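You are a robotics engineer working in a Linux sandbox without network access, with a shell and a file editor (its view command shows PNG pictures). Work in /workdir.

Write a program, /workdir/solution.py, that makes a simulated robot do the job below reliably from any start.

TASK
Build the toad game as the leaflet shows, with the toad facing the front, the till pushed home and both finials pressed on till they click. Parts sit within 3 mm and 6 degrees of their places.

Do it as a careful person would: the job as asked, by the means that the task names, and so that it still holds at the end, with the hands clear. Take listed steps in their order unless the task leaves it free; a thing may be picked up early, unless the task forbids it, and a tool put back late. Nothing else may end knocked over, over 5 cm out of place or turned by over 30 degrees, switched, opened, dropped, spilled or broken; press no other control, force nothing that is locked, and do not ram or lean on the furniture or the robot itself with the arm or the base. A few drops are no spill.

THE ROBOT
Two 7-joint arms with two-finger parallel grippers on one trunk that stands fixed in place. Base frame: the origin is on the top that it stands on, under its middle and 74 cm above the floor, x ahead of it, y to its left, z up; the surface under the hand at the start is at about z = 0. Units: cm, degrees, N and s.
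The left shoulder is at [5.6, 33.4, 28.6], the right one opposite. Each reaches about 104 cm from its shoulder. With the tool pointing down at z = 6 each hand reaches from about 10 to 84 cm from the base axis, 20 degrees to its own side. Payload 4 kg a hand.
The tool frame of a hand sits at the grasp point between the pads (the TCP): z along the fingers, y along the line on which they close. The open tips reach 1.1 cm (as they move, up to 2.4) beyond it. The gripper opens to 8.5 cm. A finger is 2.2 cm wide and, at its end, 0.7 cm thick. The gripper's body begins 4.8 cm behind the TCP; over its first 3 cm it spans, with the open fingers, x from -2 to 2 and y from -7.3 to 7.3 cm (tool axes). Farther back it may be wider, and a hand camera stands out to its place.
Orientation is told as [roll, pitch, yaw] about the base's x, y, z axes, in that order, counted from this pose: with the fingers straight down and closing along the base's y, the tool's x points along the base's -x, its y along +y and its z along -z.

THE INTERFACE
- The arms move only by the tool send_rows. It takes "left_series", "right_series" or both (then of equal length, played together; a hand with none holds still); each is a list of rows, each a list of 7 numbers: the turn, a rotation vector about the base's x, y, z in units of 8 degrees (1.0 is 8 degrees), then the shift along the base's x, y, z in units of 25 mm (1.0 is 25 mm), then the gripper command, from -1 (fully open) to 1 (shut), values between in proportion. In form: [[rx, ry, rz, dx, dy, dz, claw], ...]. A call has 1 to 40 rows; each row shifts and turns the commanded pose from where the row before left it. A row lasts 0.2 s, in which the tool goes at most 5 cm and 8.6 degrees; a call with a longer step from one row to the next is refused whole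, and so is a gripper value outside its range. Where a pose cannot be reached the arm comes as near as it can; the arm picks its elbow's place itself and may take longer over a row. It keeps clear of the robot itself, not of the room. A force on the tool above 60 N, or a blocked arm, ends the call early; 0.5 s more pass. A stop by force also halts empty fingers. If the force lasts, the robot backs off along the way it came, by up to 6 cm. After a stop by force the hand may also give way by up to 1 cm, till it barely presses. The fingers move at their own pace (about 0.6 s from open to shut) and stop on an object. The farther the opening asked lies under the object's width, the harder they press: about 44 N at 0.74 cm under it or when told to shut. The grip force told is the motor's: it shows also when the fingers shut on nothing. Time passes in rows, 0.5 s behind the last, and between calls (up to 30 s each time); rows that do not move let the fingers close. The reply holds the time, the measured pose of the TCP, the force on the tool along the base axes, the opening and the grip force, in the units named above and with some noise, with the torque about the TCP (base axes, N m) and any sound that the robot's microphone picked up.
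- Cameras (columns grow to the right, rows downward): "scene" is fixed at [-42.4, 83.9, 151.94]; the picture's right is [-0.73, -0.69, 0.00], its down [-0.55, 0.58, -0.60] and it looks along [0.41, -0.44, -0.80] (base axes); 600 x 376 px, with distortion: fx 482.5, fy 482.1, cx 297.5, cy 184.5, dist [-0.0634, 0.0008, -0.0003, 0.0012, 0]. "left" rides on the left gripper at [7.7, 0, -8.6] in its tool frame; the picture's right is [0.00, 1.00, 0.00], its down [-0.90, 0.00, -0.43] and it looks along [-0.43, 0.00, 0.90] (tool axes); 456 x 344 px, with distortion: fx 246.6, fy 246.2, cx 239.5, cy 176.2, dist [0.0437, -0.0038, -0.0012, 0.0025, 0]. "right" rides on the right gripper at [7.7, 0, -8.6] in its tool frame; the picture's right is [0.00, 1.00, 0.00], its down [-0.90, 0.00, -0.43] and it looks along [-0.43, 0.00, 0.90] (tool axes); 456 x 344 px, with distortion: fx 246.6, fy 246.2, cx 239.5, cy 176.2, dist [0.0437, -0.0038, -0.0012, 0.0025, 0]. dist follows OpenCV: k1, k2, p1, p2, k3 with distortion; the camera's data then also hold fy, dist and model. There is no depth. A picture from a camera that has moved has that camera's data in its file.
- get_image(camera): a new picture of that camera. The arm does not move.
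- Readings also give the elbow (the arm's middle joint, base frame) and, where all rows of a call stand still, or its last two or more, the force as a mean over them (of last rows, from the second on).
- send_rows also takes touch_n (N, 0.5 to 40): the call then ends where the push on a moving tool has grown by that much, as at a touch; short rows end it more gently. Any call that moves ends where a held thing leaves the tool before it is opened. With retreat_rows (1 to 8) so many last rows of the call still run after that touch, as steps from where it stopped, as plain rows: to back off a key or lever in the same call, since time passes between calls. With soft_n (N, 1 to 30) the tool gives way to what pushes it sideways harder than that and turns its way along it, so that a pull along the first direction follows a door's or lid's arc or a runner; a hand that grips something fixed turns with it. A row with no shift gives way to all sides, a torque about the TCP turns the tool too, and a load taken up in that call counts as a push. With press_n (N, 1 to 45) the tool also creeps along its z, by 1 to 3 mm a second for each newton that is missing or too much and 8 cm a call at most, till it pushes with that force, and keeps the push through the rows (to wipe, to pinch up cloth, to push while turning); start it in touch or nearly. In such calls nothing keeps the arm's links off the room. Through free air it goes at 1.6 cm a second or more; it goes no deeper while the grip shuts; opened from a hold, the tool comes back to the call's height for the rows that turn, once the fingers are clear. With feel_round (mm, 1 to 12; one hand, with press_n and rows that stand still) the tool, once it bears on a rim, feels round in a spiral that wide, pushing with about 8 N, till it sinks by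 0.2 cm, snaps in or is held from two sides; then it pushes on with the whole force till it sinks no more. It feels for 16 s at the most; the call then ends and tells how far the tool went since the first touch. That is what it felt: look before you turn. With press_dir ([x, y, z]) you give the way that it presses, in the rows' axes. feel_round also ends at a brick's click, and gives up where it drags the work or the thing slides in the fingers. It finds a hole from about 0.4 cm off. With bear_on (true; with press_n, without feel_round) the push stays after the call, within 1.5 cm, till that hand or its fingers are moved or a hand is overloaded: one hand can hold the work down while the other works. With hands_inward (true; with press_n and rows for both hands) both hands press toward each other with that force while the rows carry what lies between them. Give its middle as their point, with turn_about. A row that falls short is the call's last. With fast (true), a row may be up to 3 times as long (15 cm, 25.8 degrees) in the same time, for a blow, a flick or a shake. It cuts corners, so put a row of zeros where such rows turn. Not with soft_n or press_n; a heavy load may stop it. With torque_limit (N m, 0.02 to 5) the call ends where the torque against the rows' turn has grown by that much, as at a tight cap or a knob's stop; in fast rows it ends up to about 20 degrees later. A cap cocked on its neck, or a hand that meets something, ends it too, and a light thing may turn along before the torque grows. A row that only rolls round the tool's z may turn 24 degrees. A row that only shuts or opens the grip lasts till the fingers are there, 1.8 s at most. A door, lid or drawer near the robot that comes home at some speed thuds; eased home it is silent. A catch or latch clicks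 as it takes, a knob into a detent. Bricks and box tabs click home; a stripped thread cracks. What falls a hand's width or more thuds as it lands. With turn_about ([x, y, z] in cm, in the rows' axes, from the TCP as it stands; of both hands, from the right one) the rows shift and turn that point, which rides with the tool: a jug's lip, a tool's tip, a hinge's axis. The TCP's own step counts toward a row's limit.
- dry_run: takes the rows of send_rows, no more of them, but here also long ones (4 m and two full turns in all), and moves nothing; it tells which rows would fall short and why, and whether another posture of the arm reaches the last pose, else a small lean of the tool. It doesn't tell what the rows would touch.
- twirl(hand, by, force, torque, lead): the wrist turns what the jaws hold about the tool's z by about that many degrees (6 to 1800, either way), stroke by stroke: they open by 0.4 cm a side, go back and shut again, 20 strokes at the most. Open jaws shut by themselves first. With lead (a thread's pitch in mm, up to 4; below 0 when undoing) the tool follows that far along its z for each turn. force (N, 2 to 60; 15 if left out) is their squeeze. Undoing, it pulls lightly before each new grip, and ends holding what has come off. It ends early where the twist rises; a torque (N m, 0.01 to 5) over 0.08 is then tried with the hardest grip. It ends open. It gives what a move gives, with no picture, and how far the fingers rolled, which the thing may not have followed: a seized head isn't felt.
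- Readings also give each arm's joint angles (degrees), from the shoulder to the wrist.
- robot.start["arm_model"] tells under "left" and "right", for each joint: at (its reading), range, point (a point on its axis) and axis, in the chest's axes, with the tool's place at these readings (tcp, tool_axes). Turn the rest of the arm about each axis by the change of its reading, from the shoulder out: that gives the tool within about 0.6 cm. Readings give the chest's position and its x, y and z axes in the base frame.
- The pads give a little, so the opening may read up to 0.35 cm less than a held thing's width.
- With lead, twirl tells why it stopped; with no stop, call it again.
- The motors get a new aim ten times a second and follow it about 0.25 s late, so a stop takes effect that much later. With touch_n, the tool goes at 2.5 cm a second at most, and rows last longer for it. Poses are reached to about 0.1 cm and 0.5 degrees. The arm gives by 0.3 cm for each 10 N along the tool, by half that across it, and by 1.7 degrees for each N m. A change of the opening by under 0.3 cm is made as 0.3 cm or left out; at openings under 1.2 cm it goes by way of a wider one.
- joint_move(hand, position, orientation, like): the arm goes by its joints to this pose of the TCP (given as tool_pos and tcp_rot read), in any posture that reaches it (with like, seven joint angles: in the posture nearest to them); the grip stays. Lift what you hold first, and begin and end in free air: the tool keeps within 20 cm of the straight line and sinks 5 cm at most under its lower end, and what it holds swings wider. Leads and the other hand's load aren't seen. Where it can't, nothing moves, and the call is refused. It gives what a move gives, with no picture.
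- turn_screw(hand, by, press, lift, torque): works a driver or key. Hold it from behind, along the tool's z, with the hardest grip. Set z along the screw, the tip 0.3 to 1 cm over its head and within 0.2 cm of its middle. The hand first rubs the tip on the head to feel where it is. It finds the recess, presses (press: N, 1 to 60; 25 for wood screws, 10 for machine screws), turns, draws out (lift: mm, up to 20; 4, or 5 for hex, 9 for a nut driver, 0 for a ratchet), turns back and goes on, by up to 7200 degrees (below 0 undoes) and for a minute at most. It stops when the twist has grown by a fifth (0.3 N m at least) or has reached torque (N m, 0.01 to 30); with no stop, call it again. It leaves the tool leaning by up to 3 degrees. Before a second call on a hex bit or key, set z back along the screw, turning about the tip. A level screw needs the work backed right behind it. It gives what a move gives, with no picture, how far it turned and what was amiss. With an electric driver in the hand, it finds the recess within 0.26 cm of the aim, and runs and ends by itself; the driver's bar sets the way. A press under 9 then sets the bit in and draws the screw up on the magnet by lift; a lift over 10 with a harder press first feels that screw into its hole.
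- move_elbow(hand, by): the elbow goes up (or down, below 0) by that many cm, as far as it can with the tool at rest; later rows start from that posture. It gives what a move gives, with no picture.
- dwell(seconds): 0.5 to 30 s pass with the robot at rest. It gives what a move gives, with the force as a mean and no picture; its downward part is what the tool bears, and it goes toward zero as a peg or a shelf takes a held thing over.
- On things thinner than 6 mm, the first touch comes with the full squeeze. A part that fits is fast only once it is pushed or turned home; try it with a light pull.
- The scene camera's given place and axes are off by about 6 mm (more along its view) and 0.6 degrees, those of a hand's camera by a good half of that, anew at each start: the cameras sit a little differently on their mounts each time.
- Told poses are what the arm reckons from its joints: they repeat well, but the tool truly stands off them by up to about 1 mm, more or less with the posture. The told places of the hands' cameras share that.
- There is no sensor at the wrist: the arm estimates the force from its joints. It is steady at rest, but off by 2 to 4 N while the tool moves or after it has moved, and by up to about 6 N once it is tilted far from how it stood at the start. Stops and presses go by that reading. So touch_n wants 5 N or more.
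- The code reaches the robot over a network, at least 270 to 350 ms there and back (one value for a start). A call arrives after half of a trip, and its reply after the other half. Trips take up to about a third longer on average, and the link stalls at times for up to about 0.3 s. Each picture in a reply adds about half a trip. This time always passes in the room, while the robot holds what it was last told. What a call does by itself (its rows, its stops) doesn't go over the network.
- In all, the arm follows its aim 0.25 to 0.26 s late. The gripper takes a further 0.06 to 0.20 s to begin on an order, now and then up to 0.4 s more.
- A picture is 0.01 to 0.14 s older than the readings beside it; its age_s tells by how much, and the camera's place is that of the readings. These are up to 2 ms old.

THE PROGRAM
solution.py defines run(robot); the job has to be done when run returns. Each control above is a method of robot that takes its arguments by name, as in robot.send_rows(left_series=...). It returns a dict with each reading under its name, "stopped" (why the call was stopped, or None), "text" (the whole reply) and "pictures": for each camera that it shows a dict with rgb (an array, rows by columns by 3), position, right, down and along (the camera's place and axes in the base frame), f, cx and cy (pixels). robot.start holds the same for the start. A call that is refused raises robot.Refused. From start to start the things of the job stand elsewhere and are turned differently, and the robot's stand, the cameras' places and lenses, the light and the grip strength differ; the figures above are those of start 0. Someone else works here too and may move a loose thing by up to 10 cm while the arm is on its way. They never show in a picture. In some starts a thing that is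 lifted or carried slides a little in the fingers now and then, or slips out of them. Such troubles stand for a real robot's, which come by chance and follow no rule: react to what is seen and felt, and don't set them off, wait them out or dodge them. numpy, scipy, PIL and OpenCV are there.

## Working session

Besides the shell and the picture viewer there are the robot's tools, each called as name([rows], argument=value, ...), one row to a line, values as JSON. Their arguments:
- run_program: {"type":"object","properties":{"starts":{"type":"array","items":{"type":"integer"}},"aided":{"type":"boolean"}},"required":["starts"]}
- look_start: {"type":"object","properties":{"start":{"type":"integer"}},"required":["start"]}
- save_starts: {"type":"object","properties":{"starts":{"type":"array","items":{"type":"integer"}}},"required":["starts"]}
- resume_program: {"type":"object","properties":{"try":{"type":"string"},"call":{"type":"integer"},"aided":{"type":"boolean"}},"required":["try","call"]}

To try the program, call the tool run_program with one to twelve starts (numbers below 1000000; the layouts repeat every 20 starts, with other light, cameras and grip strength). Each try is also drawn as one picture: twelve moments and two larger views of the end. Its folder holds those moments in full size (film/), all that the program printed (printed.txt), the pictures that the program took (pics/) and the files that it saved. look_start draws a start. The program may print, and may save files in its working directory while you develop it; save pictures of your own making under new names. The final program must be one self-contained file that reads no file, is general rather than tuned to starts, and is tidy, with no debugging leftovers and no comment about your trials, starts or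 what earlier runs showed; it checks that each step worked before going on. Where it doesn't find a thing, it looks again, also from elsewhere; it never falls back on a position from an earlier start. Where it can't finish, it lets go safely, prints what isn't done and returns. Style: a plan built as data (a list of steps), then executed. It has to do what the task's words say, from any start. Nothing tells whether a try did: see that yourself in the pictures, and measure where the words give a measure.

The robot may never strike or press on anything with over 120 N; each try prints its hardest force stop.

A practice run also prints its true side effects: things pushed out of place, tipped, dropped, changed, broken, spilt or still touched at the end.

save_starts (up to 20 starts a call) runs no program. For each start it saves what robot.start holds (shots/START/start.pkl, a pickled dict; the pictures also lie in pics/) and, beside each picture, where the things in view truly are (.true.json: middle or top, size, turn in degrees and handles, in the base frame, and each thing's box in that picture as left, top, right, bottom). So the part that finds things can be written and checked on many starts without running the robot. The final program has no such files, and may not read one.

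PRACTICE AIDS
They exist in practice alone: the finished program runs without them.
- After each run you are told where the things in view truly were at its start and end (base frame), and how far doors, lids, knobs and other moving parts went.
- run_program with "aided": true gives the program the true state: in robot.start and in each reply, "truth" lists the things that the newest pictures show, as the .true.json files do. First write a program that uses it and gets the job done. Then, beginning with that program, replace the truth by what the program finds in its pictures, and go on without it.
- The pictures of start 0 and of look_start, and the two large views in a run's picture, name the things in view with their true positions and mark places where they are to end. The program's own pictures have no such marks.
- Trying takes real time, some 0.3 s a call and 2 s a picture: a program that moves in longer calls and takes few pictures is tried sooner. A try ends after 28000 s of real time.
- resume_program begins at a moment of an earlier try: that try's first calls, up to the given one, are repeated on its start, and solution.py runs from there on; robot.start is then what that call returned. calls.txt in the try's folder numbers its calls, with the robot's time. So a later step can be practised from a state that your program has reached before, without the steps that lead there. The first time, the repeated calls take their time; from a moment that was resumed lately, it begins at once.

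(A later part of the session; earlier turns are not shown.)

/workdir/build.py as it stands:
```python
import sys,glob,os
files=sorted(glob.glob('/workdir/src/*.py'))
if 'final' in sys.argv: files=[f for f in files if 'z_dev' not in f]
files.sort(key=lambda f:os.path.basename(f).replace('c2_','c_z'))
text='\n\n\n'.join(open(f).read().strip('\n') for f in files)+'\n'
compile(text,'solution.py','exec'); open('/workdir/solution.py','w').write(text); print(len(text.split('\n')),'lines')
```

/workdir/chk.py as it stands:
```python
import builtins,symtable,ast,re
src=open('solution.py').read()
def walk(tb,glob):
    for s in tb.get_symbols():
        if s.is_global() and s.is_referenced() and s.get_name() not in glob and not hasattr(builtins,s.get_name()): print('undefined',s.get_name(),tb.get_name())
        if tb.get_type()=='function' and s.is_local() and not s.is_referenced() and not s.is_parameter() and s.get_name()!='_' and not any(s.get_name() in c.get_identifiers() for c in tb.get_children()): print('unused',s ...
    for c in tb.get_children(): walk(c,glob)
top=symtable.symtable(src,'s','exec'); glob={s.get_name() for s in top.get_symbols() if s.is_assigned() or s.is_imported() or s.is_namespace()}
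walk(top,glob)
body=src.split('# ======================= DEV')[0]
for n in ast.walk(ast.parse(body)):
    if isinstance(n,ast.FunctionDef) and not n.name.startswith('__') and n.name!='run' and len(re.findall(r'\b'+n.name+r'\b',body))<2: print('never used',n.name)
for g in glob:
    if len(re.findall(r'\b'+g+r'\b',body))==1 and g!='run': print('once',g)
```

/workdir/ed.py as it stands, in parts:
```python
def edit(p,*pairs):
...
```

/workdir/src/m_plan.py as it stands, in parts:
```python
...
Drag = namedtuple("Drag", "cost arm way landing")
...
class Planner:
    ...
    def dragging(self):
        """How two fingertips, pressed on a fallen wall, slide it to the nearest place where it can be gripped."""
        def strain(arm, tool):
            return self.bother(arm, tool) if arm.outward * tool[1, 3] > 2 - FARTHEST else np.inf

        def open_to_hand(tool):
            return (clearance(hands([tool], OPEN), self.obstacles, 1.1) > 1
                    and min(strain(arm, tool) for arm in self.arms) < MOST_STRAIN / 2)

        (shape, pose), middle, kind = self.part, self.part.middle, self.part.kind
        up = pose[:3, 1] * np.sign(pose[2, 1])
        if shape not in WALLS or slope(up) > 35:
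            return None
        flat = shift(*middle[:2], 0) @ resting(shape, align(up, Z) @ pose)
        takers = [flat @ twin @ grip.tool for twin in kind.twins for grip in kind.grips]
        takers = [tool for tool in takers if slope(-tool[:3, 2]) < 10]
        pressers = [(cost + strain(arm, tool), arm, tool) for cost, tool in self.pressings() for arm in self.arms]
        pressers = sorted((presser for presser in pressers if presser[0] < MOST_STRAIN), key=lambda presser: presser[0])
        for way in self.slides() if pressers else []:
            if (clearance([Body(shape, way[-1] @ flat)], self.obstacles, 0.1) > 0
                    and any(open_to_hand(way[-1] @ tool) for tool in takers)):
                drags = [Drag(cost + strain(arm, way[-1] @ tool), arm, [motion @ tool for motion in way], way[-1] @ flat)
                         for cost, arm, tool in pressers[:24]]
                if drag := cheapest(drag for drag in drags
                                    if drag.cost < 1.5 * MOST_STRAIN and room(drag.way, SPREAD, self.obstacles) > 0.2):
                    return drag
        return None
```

```bash
cd /workdir && sed -n 1,260p src/o_build.py
```

```text
MOST_TRIES = 24     # for one step
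MOST_TIME = 3600    # seconds for the whole job


class Hopeless(Exception):
    """The job can't be finished."""


class Builder(Workshop):
    """Carries out the steps of a plan."""

    def __init__(self, robot, plan):
        super().__init__(robot)
        self.plan, self.doubted = plan, set()
        self.actions = {
            "set in": self.set_in, "slide down": self.slide_down, "slide in": self.slide_in,
            "check facing": self.check_facing, "press down": partial(self.press, forces=[12]),
            "click on": partial(self.press, forces=[25, 45]), "push home": self.push_home}

    def planner(self, part, step, cabinet=None):
        return Planner(self.scene, self.arms, part, step, self.scene.cabinet if cabinet is None else cabinet)

    @property
    def holder(self):
        return next((arm for arm in self.arms if arm.part), None)

    def undone(self):
        fitted = self.scene.fitted
        return [step for step in self.plan if step.name not in fitted or not fitted[step.name].fast]

    def build(self):
        """Works through the plan. It is done when a last look shows every part in its seat."""
        tries = Counter()
        while max(tries.values(), default=0) < MOST_TRIES and max(arm.clock for arm in self.arms) < MOST_TIME:
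            step = next(iter(self.undone()), None)
            name = step.name if step else "last look"
            try:
                if not self.surveyed:
                    self.survey()
                if any(thing.lost for thing in [*self.scene.loose, self.scene.furnishing["cabinet"]]):
                    self.regain()
                    continue
                if step:
                    self.advance(step)
                else:
                    self.review()
                    if not self.undone():
                        return
            except (Setback, self.robot.Refused) as setback:
                print(f"{name}: {setback}")
            tries[name] += 1
        raise Hopeless(f"no progress with the {name}")

    def advance(self, step):
        """Brings a step on by one carry, or makes its part fast once it is in."""
        if step.name in self.scene.fitted:
            self.actions[step.finish](step)
            self.scene.fitted[step.name].fast = True
        elif arm := self.holder or self.fetch(step):
            try:
                self.deliver(arm, step)
            except Askew as setback:
                print(f"{step.name}: {setback}")
                self.set_aside(self.holder)

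    def withdraw(self):
        """Lets go of what is still held and takes the hands clear."""
        for _ in range(3):
            with suppress(Setback, self.robot.Refused):
                if self.holder:
                    self.set_aside(self.holder)
        for arm in self.arms * 2:
            with suppress(Setback, self.robot.Refused):
                self.park(arm)

    # Checking the work

    def regain(self):
        """Finds again what has been moved or has fallen. A fall may have hit the game, or ended in a seat."""
        scene, cabinet = self.scene, self.scene.furnishing["cabinet"]
        if cabinet.lost:
            self.find_cabinet()
        if scene.fitted and any(part.lost and length(part.middle[:2] - cabinet.middle[:2]) < 14 + part.shape.radius
                                and part.middle[2] > DECK for part in scene.loose):
            self.review()
        lost = [part for part in scene.loose if part.lost]
        scene.loose = [part for part in scene.loose if not part.lost]
        scene.mistakes += lost
        self.search([part.middle for part in lost])
        for step, part in itertools.product(self.plan, list(scene.loose)):
            seated = part.lies_as(Fitted(step.kind, step.seat, cabinet), 0.25, 6)
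            if seated and step.name not in {*scene.fitted, *self.doubted}:
                scene.seat_part(step.name, part, step.seat, not step.finish)
                self.doubted.add(step.name)

    def front_views(self):
        cabinet = self.scene.furnishing["cabinet"]
        yaws = heading(cabinet.pose[:3, 1]) + np.array([-45, 45])
        return self.views_round(self.looker(cabinet.middle), cabinet.middle, 28, yaws)

    def check_facing(self, step):
        """A square foot also fits its socket turned. Then the part counts as loose, to be taken out again."""
        scene, views = self.scene, self.front_views()
        for view in views:
            self.track_cabinet(view)
        fitted = scene.fitted.pop(step.name)
        turned = [Thing(step.kind, fitted.pose @ turn(Z, angle)) for angle in range(0, 360, 90)]
        merits = [scene.refine(part, views) * max(scene.agreement(part, views).score, 1) for part in turned]
        if max(merits) > 1.1 * merits[0]:
            scene.loose.append(turned[np.argmax(merits)])
            raise Setback("it doesn't face the front")
        scene.fitted[step.name] = fitted

    def review(self):
        """Looks the game over from both sides of its front."""
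        scene, views = self.scene, self.front_views()
        self.inspect(views)
        offsets = scene.offsets(views)
        for step in filter(lambda step: step.name in offsets, self.plan):
            if step.insert == "slide in":
                scene.fitted[step.name].fast = offsets[step.name][1] > -0.2
            elif step.insert == "set in" and length(offsets[step.name]) > 0.5:
                scene.unseat(step.name)

    def inspect(self, views):
        """Strikes from the fitted parts those that the views don't show in their seats."""
        for view in views:
            self.track_cabinet(view)
        for name, part in list(self.scene.fitted.items()):
            if self.scene.gone(part, views):
                self.scene.unseat(name)

    # Taking and leaving parts

    def fetch(self, step):
        """Picks up a part for a step and gives the arm that holds it; or prepares for that and gives None."""
        parts = [part for part in self.scene.loose if part.kind is step.kind]
        on_game = [part for part in parts if self.scene.ground(part.middle) == DECK]
        planners = [self.planner(part, step) for part in on_game or parts]
        if not planners:
            return self.look_for(step.kind)
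        if not planners[0].can_seat():
            return self.make_room(planners[0].part, step)
        ways = (cheapest(planner.carry(planner.part.pose, carries) for planner in planners) for carries in (1, 2, 3))
        carry = next(filter(None, ways), None) or cheapest(planner.salvage() for planner in planners)
        if not carry:
            return self.drag(planners[0])
        with self.scene.attempt(carry.arm, carry.source.pose @ carry.grip.tool):
            self.pick_up(carry)
        return carry.arm

    def look_for(self, kind):
        """Searches the whole table for a part, a few times at the most."""
        for _ in range(3):
            self.search()
            if kind not in self.scene.missing() or any(part.kind is kind for part in self.scene.loose):
                return
        raise Hopeless(f"a {kind.name} can't be found")

    def pick_up(self, carry):
        arm, part, grip, opening = carry.arm, carry.part, carry.grip, carry.source.opening
        part.pose = carry.source.pose
        tool = part.pose @ grip.tool
        out, obstacles = way_out(tool), self.scene.bodies()
        back = next((back for back in (8, 10, 12, 15) if room([shift(back * out) @ tool], OPEN, obstacles) > 0.4), 18)
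        self.give_turn(arm)
        arm.opening = OPEN
        self.transit(arm, shift(back * out) @ tool)
        self.confirm(part, arm.look())
        tool = part.pose @ grip.tool
        tips = apply(tool, gripper_shapes(round(opening, 1))[0].corners)
        above = min(np.max(apply(part.pose, part.shape.corners) @ out) - np.min(tips @ out) + 0.6, 8)
        arm.set_fingers(opening)
        arm.close_in(shift(above * out) @ tool)
        arm.feel(tool, 0.5, TOUCH + 1)
        if arm.at(tool, 0.25):
            arm.set_fingers(SHUT)
        closed = arm.tool
        if arm.fits(grip):
            arm.glide(shift(2.5 * out) @ arm.sent, 0.7)
            if arm.gap > EMPTY and not arm.fits(grip):
                arm.feel(closed)
        if not arm.fits(grip):
            part.lost = True
            arm.set_fingers(opening)
            arm.move(8 * out)
            raise Setback(f"the fingers didn't get hold of the {part.kind.name}")
        arm.part, arm.grip = part, grip._replace(tool=grip.tool @ shift(apply(inv(tool), closed[:3, 3]) * (1, 0, 1)))
        arm.move(5 * Z, 1.5)

    def confirm(self, part, view):
        """Measures a part from close by, and makes sure that it and its neighbours haven't been moved."""
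        before = part.middle
        for other in self.scene.loose:
            other.lost = length(other.middle - before) < 16 and self.scene.gone(other, [view])
        support = self.scene.refine(part, [view])
        moved = length(part.middle - before) > 0.6
        part.lost |= support < (0.45 if moved else 0.2)
        if moved or any(other.lost for other in self.scene.loose):
            raise Setback("a part isn't where it was seen")
        if part.shape in WALLS and slope(part.pose[:3, 2]) < 10:    # one view from above tells its ends badly
            along = part.pose[:3, 0]
            part.pose = shift((before - part.middle) @ along * along) @ part.pose

    def deliver(self, arm, step):
        """Takes the part in a hand to its seat, or to where it can be taken anew."""
        part = arm.part
        if "red" in part.kind.colours and not arm.grip.rough:
            self.track_part(arm, arm.look())
        planner = self.planner(part, step)
        target = next(filter(None, (planner.onward(arm, arm.grip, carries) for carries in (1, 2, 3))), None)
        if not target:
            raise Askew(f"the {part.kind.name} can't be brought on as it is held")
        if target.place != "seat":
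            return (self.set_down if target.place == "table" else self.hand_over)(arm, target)
        seat = inv(self.scene.cabinet) @ target.pose
        self.give_turn(arm)
        with self.scene.attempt(arm, target.pose @ arm.grip.tool):
            self.actions[step.insert](arm, step, seat)
        self.scene.seat_part(step.name, part, seat, not step.finish)
        self.release(arm, target.opening)
        if step.insert == "slide in":
            arm.move(-2 * self.scene.cabinet[:3, 1], 0.8)
        arm.move(3 * Z, 0.8)
        arm.go(raised(arm.sent, OVER_GAME))
        arm.set_fingers(OPEN)
        self.inspect([arm.look()])

    def release(self, arm, opening):
        arm.part = None
        arm.set_fingers(opening)

    def set_aside(self, arm):
        target = self.planner(arm.part, None).riddance(arm, arm.grip)
        if not target:
            raise Setback("there is no place to set the part down")
        self.set_down(arm, target)

    def set_down(self, arm, target):
        part, tool = arm.part, target.pose @ arm.grip.tool
        self.give_turn(arm)
        self.transit(arm, shift(0, 0, 2 + part.shape.radius) @ tool)
        arm.feel(shift(0, 0, -0.8) @ tool, 0.5)
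        part.lost = True
        self.release(arm, target.opening)
        arm.move(7 * way_out(tool), 1.5)
        self.explore(part.middle)
        self.search([part.middle])

    def hand_over(self, giver, target):
        """Holds a part out, and lets go of it once the other hand has it."""
        def aside(arm, tool):
            return shift(0, 14 * arm.outward, 0) @ tool @ shift(0, 0, -8)

        part, taker = giver.part, giver.other
        self.give_turn(giver)
        self.transit(giver, target.pose @ giver.grip.tool)
        part.pose = part.pose @ target.twin
        taker.opening, taker.parked = OPEN, False
        self.transit(taker, aside(taker, part.pose @ target.grip.tool))
```

```bash
cd /workdir && sed -n 261,500p src/o_build.py
```

```text
        taker.go(part.pose @ target.grip.tool @ shift(0, 0, -8), 2)
        seen, _ = settle(part, [taker.look()], (0.3, 0.3, 0.3, 3, 3, 3), hands([giver.tool], giver.gap))
        tool = seen @ target.grip.tool
        taker.set_fingers(target.opening)
        taker.feel(tool, 0.5, TOUCH + 3)
        if taker.at(tool, 0.4):
            taker.set_fingers(SHUT)
        if taker.fits(target.grip):
            self.release(giver, giver.gap + 1.6)
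            taker.part, taker.grip = part, target.grip
        idle = giver if taker.part else taker
        idle.set_fingers(max(idle.opening, target.opening))
        clear = aside(idle, idle.sent)
        idle.go(idle.sent @ shift(0, 0, -8), 1.5)
        idle.go(clear)
        self.park(idle)
        if idle is taker:
            raise Askew(f"the {part.kind.name} couldn't be handed over")

    # Bringing parts into their seats

    def aim(self, arm, seat, offset):
        """The tool's pose that puts the part in its seat, but for an offset in the cabinet's frame."""
        return self.scene.cabinet @ shift(offset) @ seat @ arm.grip.tool

    def sight(self, arm, follow=True, glimpse=False):
        view = arm.look()
        self.track_cabinet(view, glimpse=glimpse)
        if not arm.fits(arm.grip):
            raise Askew(f"the {arm.part.kind.name} has shifted in the fingers")
        if follow and "red" in arm.part.kind.colours:
            self.track_part(arm, view)

    def short_by(self, arm, seat, back=Z):
        """How far each corner of the part in the hand still is from its seat, along a direction of the cabinet."""
        part = inv(self.scene.cabinet) @ arm.tool @ inv(arm.grip.tool)
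        return (apply(part, arm.part.shape.corners) - apply(seat, arm.part.shape.corners)) @ back

    def set_in(self, arm, step, seat):
        """Lowers a small part into its socket or onto its pin. A touch on the rim tells how deep it then has to go."""
        gate = step.gates[0][2]
        self.transit(arm, self.aim(arm, seat, max(gate + 2, 18.5 - seat[2, 3]) * Z))
        for side in 1, -1, 1:
            self.sight(arm)
            beside = side * np.array(step.beside)
            arm.go(self.aim(arm, seat, beside + (gate + 1.6) * Z))
            arm.feel(self.aim(arm, seat, beside + (gate - 0.7) * Z))
            slid = self.short_by(arm, seat).mean() - gate
            if -0.4 < slid < 1.4:
                arm.grip = arm.grip._replace(tool=arm.grip.tool @ shift(slid * arm.tool[2, :3]))
                arm.move(GAP * Z)
                self.sight(arm)
                arm.close_in(self.aim(arm, seat, (gate + GAP) * Z))
                arm.feel(self.aim(arm, seat, -0.4 * Z))
                if self.short_by(arm, seat).mean() > 0.28:
                    arm.press(10, feel_round=2)
                    arm.feel(shift(0, 0, -gate - 1) @ arm.sent)
                if self.short_by(arm, seat).mean() < 0.28:
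                    return
            arm.move(2.5 * Z, 1)
        raise Askew(f"the {step.name} won't go in")

    def slide_down(self, arm, step, seat):
        """Threads a wall's ends into their grooves and slides it down to the deck."""
        leaning = seat @ turn(Y, 1 - len(step.gates))       # a side wall's top keeps off the tall groove's bottom
        self.transit(arm, self.aim(arm, leaning, step.gates[0] + 3.5 * Z))
        self.sight(arm)
        for gate in step.gates:
            if not any(self.thread(arm, leaning, gate, width) for width in (0.12, 0.18, 0.18, 0.25)):
                raise Askew(f"the {step.name} won't enter its grooves")
        for _ in range(4):
            arm.feel(self.aim(arm, seat, -0.8 * Z), 0.5, TOUCH + 2)
            left = self.short_by(arm, seat).mean()
            if left < 2.2:
                return
            arm.glide(self.aim(arm, seat, (left + 0.5) * Z), 0.4, touch_n=2 * TOUCH)
            self.sight(arm)
        raise Askew(f"the {step.name} sticks in its grooves")

    def thread(self, arm, seat, gate, width):
        """Wriggles a wall's foot down into the mouths of its grooves; backs out if it won't enter."""
        arm.feel(self.aim(arm, seat, gate + 1.1 * Z), 0.5)
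        self.sight(arm)
        arm.go(self.aim(arm, seat, gate + 0.4 * Z))
        angles, heights = np.linspace(0, 10 * np.pi, 40), np.linspace(0.3, -0.8, 40)
        wriggles = [shift(width * np.sin(angle), width * np.cos(angle), 0) @ turn(Z, 3.5 * width * np.sin(1.4 * angle))
                    for angle in angles]
        arm.play([self.aim(arm, seat @ wriggle, gate + height * Z) for wriggle, height in zip(wriggles, heights)],
                 touch_n=TOUCH + 3)
        arm.feel(self.aim(arm, seat, gate - 1.6 * Z))
        self.sight(arm, follow=gate[2] > 5)     # lower down, the posts hide the wall's end
        depth = gate[2] - self.short_by(arm, seat)
        if depth.min() < 0.8:
            arm.move((depth.max() + 1.1) * Z, 0.7)
        return depth.min() >= 0.8

    def slide_in(self, arm, step, seat):
        """Lines the till up before its opening and slides it nearly home."""
        for rise in 0, 0, -0.25, 0.25:
            gate = step.gates[0] + rise * Z
            self.transit(arm, self.aim(arm, seat, gate + (0, 2.3, 14)))     # the front corners show beside the till
            self.sight(arm)
            arm.go(self.aim(arm, seat, gate - GAP * Y + 12 * Z))
            arm.go(self.aim(arm, seat, gate - GAP * Y + 2 * Z))
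            self.track_part(arm, arm.look())
            try:
                if self.enter(arm, seat, gate):
                    arm.feel(self.aim(arm, seat, (0, -AJAR, 0.1)), 0.4, TOUCH + 5)
                    self.track_cabinet(arm.look(), glimpse=True)
                    if self.short_by(arm, seat, -Y).mean() < 2.5:
                        return
            finally:
                if arm.part and self.short_by(arm, seat, -Y).mean() >= 2.5:
                    arm.glide(self.aim(arm, seat, gate - GAP * Y), 0.5)
        raise Askew("the till won't go in")

    def enter(self, arm, seat, gate):
        """Leads one corner of the till into the opening, lays it against the side and swings the other in."""
        cocked = seat @ about((5, 6, 0), turn(Z, 4))
        for pose, offset, guarded in ((cocked, (-0.3, -GAP, 0), True), (cocked, (-0.3, 0.45, 0), True),
                                      (cocked, (0.17, 0.45, 0), False), (seat, (0.15, 0.45, 0), True),
                                      (seat, (0.03, 1.6, 0), True)):
            goal = self.aim(arm, pose, gate + offset)
            arm.feel(goal, 0.25) if guarded else arm.glide(goal, 0.15)
            if not arm.at(goal, 0.3, 1.5):
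                return False
        self.sight(arm, glimpse=True)
        return self.short_by(arm, seat, -Y).mean() < -gate[1] - 1

    def bring_fingertips(self, poses, lift):
        """Takes the handier arm's shut fingers to above the easiest of some poses; gives that arm and pose."""
        obstacles = self.scene.bodies()
        arm, pose = min(itertools.product(self.arms, poses), key=lambda pair: (
            pair[0].strain(pair[1]) + 2 * pair[0].parked + apart(pair[0].tool, pair[1])[1] / 90
            - 20 * room([shift(0, 0, 0.3) @ pair[1]], SHUT, obstacles, 0.2)))
        self.give_turn(arm)
        arm.opening = SHUT
        self.transit(arm, shift(0, 0, lift) @ pose)
        return arm, pose

    def press(self, step, forces):
        """Presses a part down at each of its tops. It counts as loose if it then stands too high or too low."""
        part = self.scene.fitted[step.name]
        if any(abs(self.press_top(part, top, forces)) > slack for top, slack in part.kind.tops):
            self.scene.unseat(step.name)
            self.doubted.add(step.name)
            raise Setback("it doesn't sit at the height of its seat")

    def press_top(self, part, top, forces):
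        """Presses with the shut fingers, harder till the part clicks. A touch then tells how high it still stands."""
        tips = shift(apply(part.pose, top) + fingertip(SHUT) * Z)
        arm, pose = self.bring_fingertips([tips @ turn(Z, yaw) @ DOWN for yaw in range(0, 360, 30)], 5)
        pressing = grounded(gripper_shapes(SHUT)[0], pose, [part])
        arm.set_fingers(SHUT)

        def height():
            arm.feel(shift(0, 0, -1) @ pressing)
            return (arm.tool - pressing)[2, 3]

        found = height()
        for force in forces if found > -0.6 else []:
            heard = arm.press(force, 6)
            found = height()
            if "snap" in heard or "click" in heard:
                break
        arm.glide(shift(0, 0, 1.5) @ arm.sent, 1)
        arm.go(raised(arm.sent, OVER_GAME))
        return found

    def push_home(self, step):
        """Pushes on the till's knob with the shut fingers, a little past where it is home."""
        till = self.scene.fitted[step.name].pose
        inward = till[:3, 1]
        arm, start = self.bring_fingertips([till @ shift(0, -6.3, 0.8 + fingertip(SHUT)) @ turn(Z, yaw) @ DOWN
                                            for yaw in (-90, 90)], 10)
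        arm.go(start, 0.5, touch_n=TOUCH + 3)
        arm.glide(shift(2.9 * inward) @ start, 0.25, touch_n=30)
        arm.move(-1.5 * inward, 0.8)
        arm.go(raised(arm.sent, OVER_GAME))

    # Making room

    def drag(self, planner):
        """Slides a wall that can't be gripped where it lies to where it can."""
        drag, planner.part.lost = planner.dragging(), True
        if not drag:
            raise Setback("the part can't be reached")
        arm, start = drag.arm, drag.way[0]
        self.give_turn(arm)
        arm.opening = SPREAD
        with self.scene.attempt(arm, start):
            self.transit(arm, shift(0, 0, 8) @ start)
        arm.feel(shift(0, 0, -1) @ start, 0.5)
        touch = shift(0, 0, (arm.tool - start)[2, 3])
        planner.part.pose = drag.landing
        arm.play([touch @ tool for tool in [start] * 3 + drag.way], press_n=8, press_dir=[0, 0, -1])
        arm.move(8 * Z, 1.5)

    def make_room(self, till, step):
        """Pushes the cabinet back a little, if something stands in the till's way."""
        scene = self.scene
        for distance in np.arange(1, 4.6, 0.5):
            planner = self.planner(till, step, scene.cabinet @ shift(0, distance, 0))
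            if clearance([Body(CABINET, planner.cabinet)], planner.around, 1) > 0.3 and planner.can_seat():
                break
        else:
            raise Setback("there is no room at the seat")
        pushers = [(arm, scene.cabinet @ shift(0, -10.1, 4.7 + fingertip(OPEN)) @ turn(Z, yaw) @ DOWN)
                   for arm in self.arms for yaw in (-90, 90)]
        arm, tool = min(pushers, key=lambda pusher: pusher[0].strain(pusher[1]) + pusher[0].parked
                        - 10 * room([shift(-0.8 * scene.cabinet[:3, 1]) @ pusher[1]], OPEN, planner.around))
        inward = scene.cabinet[:3, 1]
        self.give_turn(arm)
        arm.opening = OPEN
        self.transit(arm, shift(10 * Z - 0.8 * inward) @ tool)
        self.track_cabinet(arm.look())
        arm.go(shift(-0.8 * inward) @ tool, 0.5, touch_n=TOUCH + 3)
        arm.glide(shift((distance + 0.2) * inward) @ tool, 0.3, touch_n=25)
        arm.move(-0.8 * inward)
        arm.move(10 * Z)
        scene.furnishing["cabinet"].lost = True


def run(robot):
    builder = Builder(robot, PLAN)
    try:
        builder.build()
        outcome = "The toad game is built."
    except Exception as trouble:    # whatever it is, the hands still have to let go and get clear
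        undone = [step.name for step in builder.undone()] or ["the last look"]
        outcome = f"Giving up: {trouble}. Not done: {', '.join(undone)}."
    builder.withdraw()
    print(outcome)
```

```bash
cd /workdir && python build.py final && python chk.py | grep -v unused; awk 'length>120{print FILENAME": "FNR": "length}' solution.py; cat t115.py | head -40
```

```text
2385 lines
solution.py: 1696: 121
from dev import *
import re
ims=[]
for run,n,name,pose in [('037_start183',70,'side wall',None),('018_start76',None,None,None),('018_start60',None,None,None),('018_start81',None,None,None),('019_start117',None,None,None)]:
    L=open(f'runs/{run}/log.txt').read().split('\n'); st=int(run.split('start')[1]); f=Fake(st%20); arms=[Arm(f,'right'),Arm(f,'left')]
    i=[i for i,l in enumerate(L) if 'DROP drag' in l][0]; F=[l for l in L[:i] if 'FOUND' in l][-1]; print(F[:150])
    if 'wall' not in F: continue
    a,b=[int(x) for x in [l for l in L[:i] if 'EXPLORED' in l][-1].split()[3:5]]
    views=[PV(run,k) for k in range(a,b+1)]; sc=views[-1].scene; sc.loose=[p for p in sc.loose]
    known=list(sc.loose); sc.find_parts(views,np.mean([v.tool[:3,3] for v in views],0)*(1,1,0),True)
    for part in [p for p in sc.loose if p not in known and p.shape in WALLS]:
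        sc.refine(part,views); pl=Planner(sc,arms,part,None,sc.cabinet); t=time.process_time(); print(run,part.middle.round(1),len(list(pl.pressings())),f'{time.process_time()-t:.0f}s')
        d=pl.dragging(); print('  ',d and (d.arm.side,round(d.cost,1),d.way[0][:3,3].round(1),d.way[-1][:3,3].round(1),round(apart(d.way[0],d.way[-1])[1]),round(slope(-d.way[0][:3,2]))),f'{time.process_time()-t:.0f}s',flush=True)
```

```bash
cd /workdir && python - <<'E'
from ed import edit
edit('m_plan.py',("""                drags = [Drag(cost + strain(arm, way[-1] @ tool), arm, [motion @ tool for motion in way], way[-1] @ flat)
                         for cost, arm, tool in pressers[:24]]
""","""                drags = [Drag(cost + strain(arm, way[-1] @ tool), arm, [move @ tool for move in way], way[-1] @ flat)
                         for cost, arm, tool in pressers[:24]]
"""))
E
cat ed.py; python build.py && OMP_NUM_THREADS=1 timeout 550 python t115.py
```

```text
def edit(p,*pairs):
    p='/workdir/src/'+p+'.py'; s=open(p).read()
    for a,b in pairs:
        if isinstance(a,tuple):
            i=s.index(a[0]); j=s.index(a[1],i) if a[1] else len(s); s=s[:i]+b+s[j:]
        else:
            assert s.count(a)==1,(p,a,s.count(a)); s=s.replace(a,b)
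    open(p,'w').write(s)
2556 lines
641#318 FOUND side wall [36.9 19.7 0.4] tilt 90 level true [([37.2, 19.9, 0.4], 90, 7.0)]
037_start183 [36.9 19.7  0.4] 7 0s
   ('left', np.float64(4.5), array([39.8, 20.9,  3. ]), array([46.5, 22.5,  3. ]), 12, 20) 2s
588#268 FOUND back wall [21.7 19.1 1.0] tilt 82  true [([21.8, 19.2, 1.0], 81, -11.0)]
018_start76 [21.7 19.1  1. ] 111 1s
   ('right', np.float64(1.5), array([21.7, 19.1,  3.8]), array([21.7, 16.1,  3.8]), 6, 0) 3s
556#261 FOUND side wall [24.2 29.6 1.0] tilt 87  true [([24.2, 29.4, 1.3], 87, 153.0)]
018_start60 [24.2 29.6  1. ] 42 0s
   ('right', np.float64(2.3), array([24.2, 29.6,  3.7]), array([15.2, 24.6,  3.7]), 72, 0) 20s
661#319 FOUND side wall [33.1 22.6 7.4] tilt 90  true [([33.2, 22.5, 7.4], 90, 23.0)]
018_start81 [33.1 22.6  7.4] 4 0s
   None 0sTraceback (most recent call last):
  File "<stdin>", line 2, in <module>
  File "/workdir/ed.py", line 2, in edit
    p='/workdir/src/'+p+'.py'; s=open(p).read()
                                 ~~~~^^^
FileNotFoundError: [Errno 2] No such file or directory: '/workdir/src/m_plan.py.py'
Traceback (most recent call last):
  File "/workdir/t115.py", line 6, in <module>
    i=[i for i,l in enumerate(L) if 'DROP drag' in l][0]; F=[l for l in L[:i] if 'FOUND' in l][-1]; print(F[:150])
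                                                            ~~~~~~~~~~~~~~~~~~~~~~~~~~~~~~~~~~^^^^
IndexError: list index out of range
```

```bash
cd /workdir && python - <<'E'
from ed import edit
edit('m_plan',("""                drags = [Drag(cost + strain(arm, way[-1] @ tool), arm, [motion @ tool for motion in way], way[-1] @ flat)
""","""                drags = [Drag(cost + strain(arm, way[-1] @ tool), arm, [move @ tool for move in way], way[-1] @ flat)
"""))
E
python build.py final && python chk.py | grep -v unused; awk 'length>120{print FILENAME": "FNR": "length}' solution.py; grep -n -B3 -A12 'DROP drag' runs/018_start81/log.txt | cut -c1-170 | head -60; cp solution.py tmp/final_039.py; rm -rf src_039; cp -r src src_039
```

```text
2385 lines
516-762#364 l press<advance 2 [26.75 15.64 24.02] e [0.01 0.01 -0.02] 0.2 F [-1 -3 -2] g 0.0 
517-762#364    advance ======== left side wall True 
518-762#364    salvage DROP salvage None (1.8s)
519:762#364    dragging DROP drag None 
520-762#364 SAY right side wall: the part can't be reached
521-771#365 l transit<dev_transit 30 [33.64 7.58 27.92] e [0.16 0.01 0.08] 0.2 F [-3 -1 -2] g 8.51 q [-7 25 -71 98 25 75 63] 
522-771#366 LOOK 70 l view<views_round 
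523-775#367 l transit<dev_transit 13 [40.77 8.08 27.98] e [0.08 -0.04 0.02] 0.2 F [-2 -1 -3] g 8.51 q [6 23 -42 89 16 74 -10] 
524-775#368 LOOK 71 l view<views_round 
525-775#368    measure cabinet track_cabinet<inspect [0.01 -0.20 0.00 0.00 0.00 -0.05 0.00 0.00] sup 0.70
526-775#368    measure cabinet track_cabinet<inspect [0.11 0.03 0.00 0.00 0.00 0.04 0.00 0.00] sup 0.74
527-775#368    measure cabinet offsets<review [-0.04 0.07 -0.01 -0.05 -0.03 -0.03 0.00 0.04 -0.03 0.05 0.00 0.02 0.00 0.00 0.00] sup 0.70
528-775#368    offsets toad[0.00 -0.04] mill[0.05 0.00] left bridge[-0.04 -0.01] right bridge[-0.02 0.03] back wall[0.01 0.02] left side wall[-0.04 -0.11] 
529-778#369 l transit<dev_transit 6 [39.09 22.66 24.96] e [0.05 -0.08 0.04] 0.3 F [-4 -0 -0] g 8.51 q [-11 12 -33 107 7 63 -25] 
530-778#370 LOOK 72 l view<views_round 
531-782#371 l transit<dev_transit 13 [33.12 16.59 24.87] e [0.02 -0.01 0.13] 0.2 F [-1 -2 -2] g 8.51 q [-15 10 -53 111 9 63 48] 
--
543-797#379 EXPLORED views 72 75 8s
544-797#379 FOUND side wall [33.1 22.5 7.4] tilt 90  true [([33.2, 22.5, 7.4], 90, 23.0)]
545-797#379    salvage DROP salvage None 
546:797#379    dragging DROP drag None 
547-797#379 SAY right side wall: the part can't be reached
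548-816#381 l transit<dev_transit 43 [33.96 7.49 28.00] e [-0.04 -0.07 0.00] 0.3 F [-0 -1 0] g 8.51 q [-109 -14 -140 98 -10 71 103] 
549-817#382 l transit<dev_transit 2 [33.95 7.52 34.09] e [-0.01 -0.06 -0.09] 0.4 F [-3 1 -2] g 8.51 q [-110 -12 -141 89 -7 81 100] 
550-824#383 JOINT_MOVE left [34 7 34] [18 14 -30 98 7 70 81]
551-825#384 l transit<dev_transit 2 [33.89 7.42 27.91] e [0.03 0.00 0.09] 0.3 F [-3 -1 0] g 8.51 q [21 13 -27 98 7 70 82] 
552-825#385 LOOK 76 l view<views_round 
553-829#386 l transit<dev_transit 13 [40.93 7.76 27.92] e [0.04 0.11 0.08] 0.5 F [-2 -2 -1] g 8.51 q [29 19 -9 89 3 73 3] 
554-829#387 LOOK 77 l view<views_round 
555-829#387    measure cabinet track_cabinet<inspect [-0.11 -0.04 0.00 0.00 0.00 -0.02 0.00 0.00] sup 0.73
556-829#387    measure cabinet track_cabinet<inspect [0.08 0.02 0.00 0.00 0.00 0.01 0.00 0.00] sup 0.74
557-829#387    measure cabinet offsets<review [-0.01 0.08 -0.01 0.00 -0.06 -0.01 -0.01 0.03 -0.03 0.03 0.03 0.01 0.00 0.00 0.00] sup 0.71
558-829#387    offsets toad[0.00 -0.03] mill[0.02 0.01] left bridge[-0.09 -0.01] right bridge[0.01 0.04] back wall[-0.01 0.03] left side wall[-0.03 -0.15] 
--
573-852#398 EXPLORED views 78 81 7s
574-852#398 FOUND side wall [33.1 22.5 7.4] tilt 90  true [([33.2, 22.5, 7.4], 90, 23.0)]
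575-852#398    salvage DROP salvage None 
576:852#398    dragging DROP drag None 
577-852#398 SAY right side wall: the part can't be reached
578-870#400 l transit<dev_transit 43 [34.01 7.44 27.99] e [-0.12 -0.03 0.01] 0.4 F [-2 -1 -2] g 8.51 q [-110 -15 -140 98 -10 71 104] 
579-871#401 l transit<dev_transit 2 [33.96 7.41 34.08] e [-0.01 0.01 -0.08] 0.3 F [-1 2 -0] g 8.51 q [-110 -12 -141 89 -8 82 101] 
580-878#402 JOINT_MOVE left [34 7 34] [19 14 -30 98 7 70 81]
581-879#403 l transit<dev_transit 2 [33.90 7.35 28.01] e [-0.01 0.06 -0.01] 0.4 F [-2 -1 -0] g 8.51 q [21 14 -27 98 7 71 82] 
582-879#404 LOOK 82 l view<views_round 
583-883#405 l transit<dev_transit 13 [40.96 7.81 27.99] e [-0.01 0.05 0.01] 0.4 F [-2 -1 -0] g 8.51 q [29 19 -9 89 3 72 3] 
584-883#406 LOOK 83 l view<views_round 
585-883#406    measure cabinet track_cabinet<inspect [-0.09 -0.05 0.00 0.00 0.00 -0.02 0.00 0.00] sup 0.74
586-883#406    measure cabinet track_cabinet<inspect [0.13 0.07 0.00 0.00 0.00 0.01 0.00 0.00] sup 0.76
587-883#406    measure cabinet offsets<review [-0.03 0.11 -0.02 -0.05 -0.03 -0.00 -0.01 0.02 -0.03 0.02 0.03 -0.00 0.00 0.00 0.01] sup 0.74
588-883#406    offsets toad[0.01 -0.03] mill[0.05 -0.00] left bridge[-0.10 -0.01] right bridge[-0.00 0.04] back wall[-0.04 0.03] left side wall[-0.03 -0.15] 
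--
603-905#417 EXPLORED views 84 87 9s
604-905#417 FOUND side wall [33.1 22.5 7.4] tilt 90  true [([33.2, 22.5, 7.4], 90, 23.0)]
605-905#417    salvage DROP salvage None 
606:905#417    dragging DROP drag None 
607-905#417 SAY right side wall: the part can't be reached
608-925#419 l transit<dev_transit 43 [33.95 7.50 28.05] e [-0.02 -0.08 -0.05] 0.3 F [-1 0 -1] g 8.51 q [-110 -14 -140 98 -10 71 102] 
609-927#420 l transit<dev_transit 2 [33.91 7.50 33.98] e [0.03 -0.04 0.02] 0.4 F [-1 -0 -2] g 8.51 q [-110 -12 -142 89 -7 81 100] 
610-933#421 JOINT_MOVE left [34 7 34] [18 14 -30 98 7 70 81]
611-935#422 l transit<dev_transit 2 [33.90 7.39 28.04] e [0.03 0.03 -0.04] 0.3 F [-0 -3 1] g 8.51 q [22 13 -26 98 6 70 82] 
```

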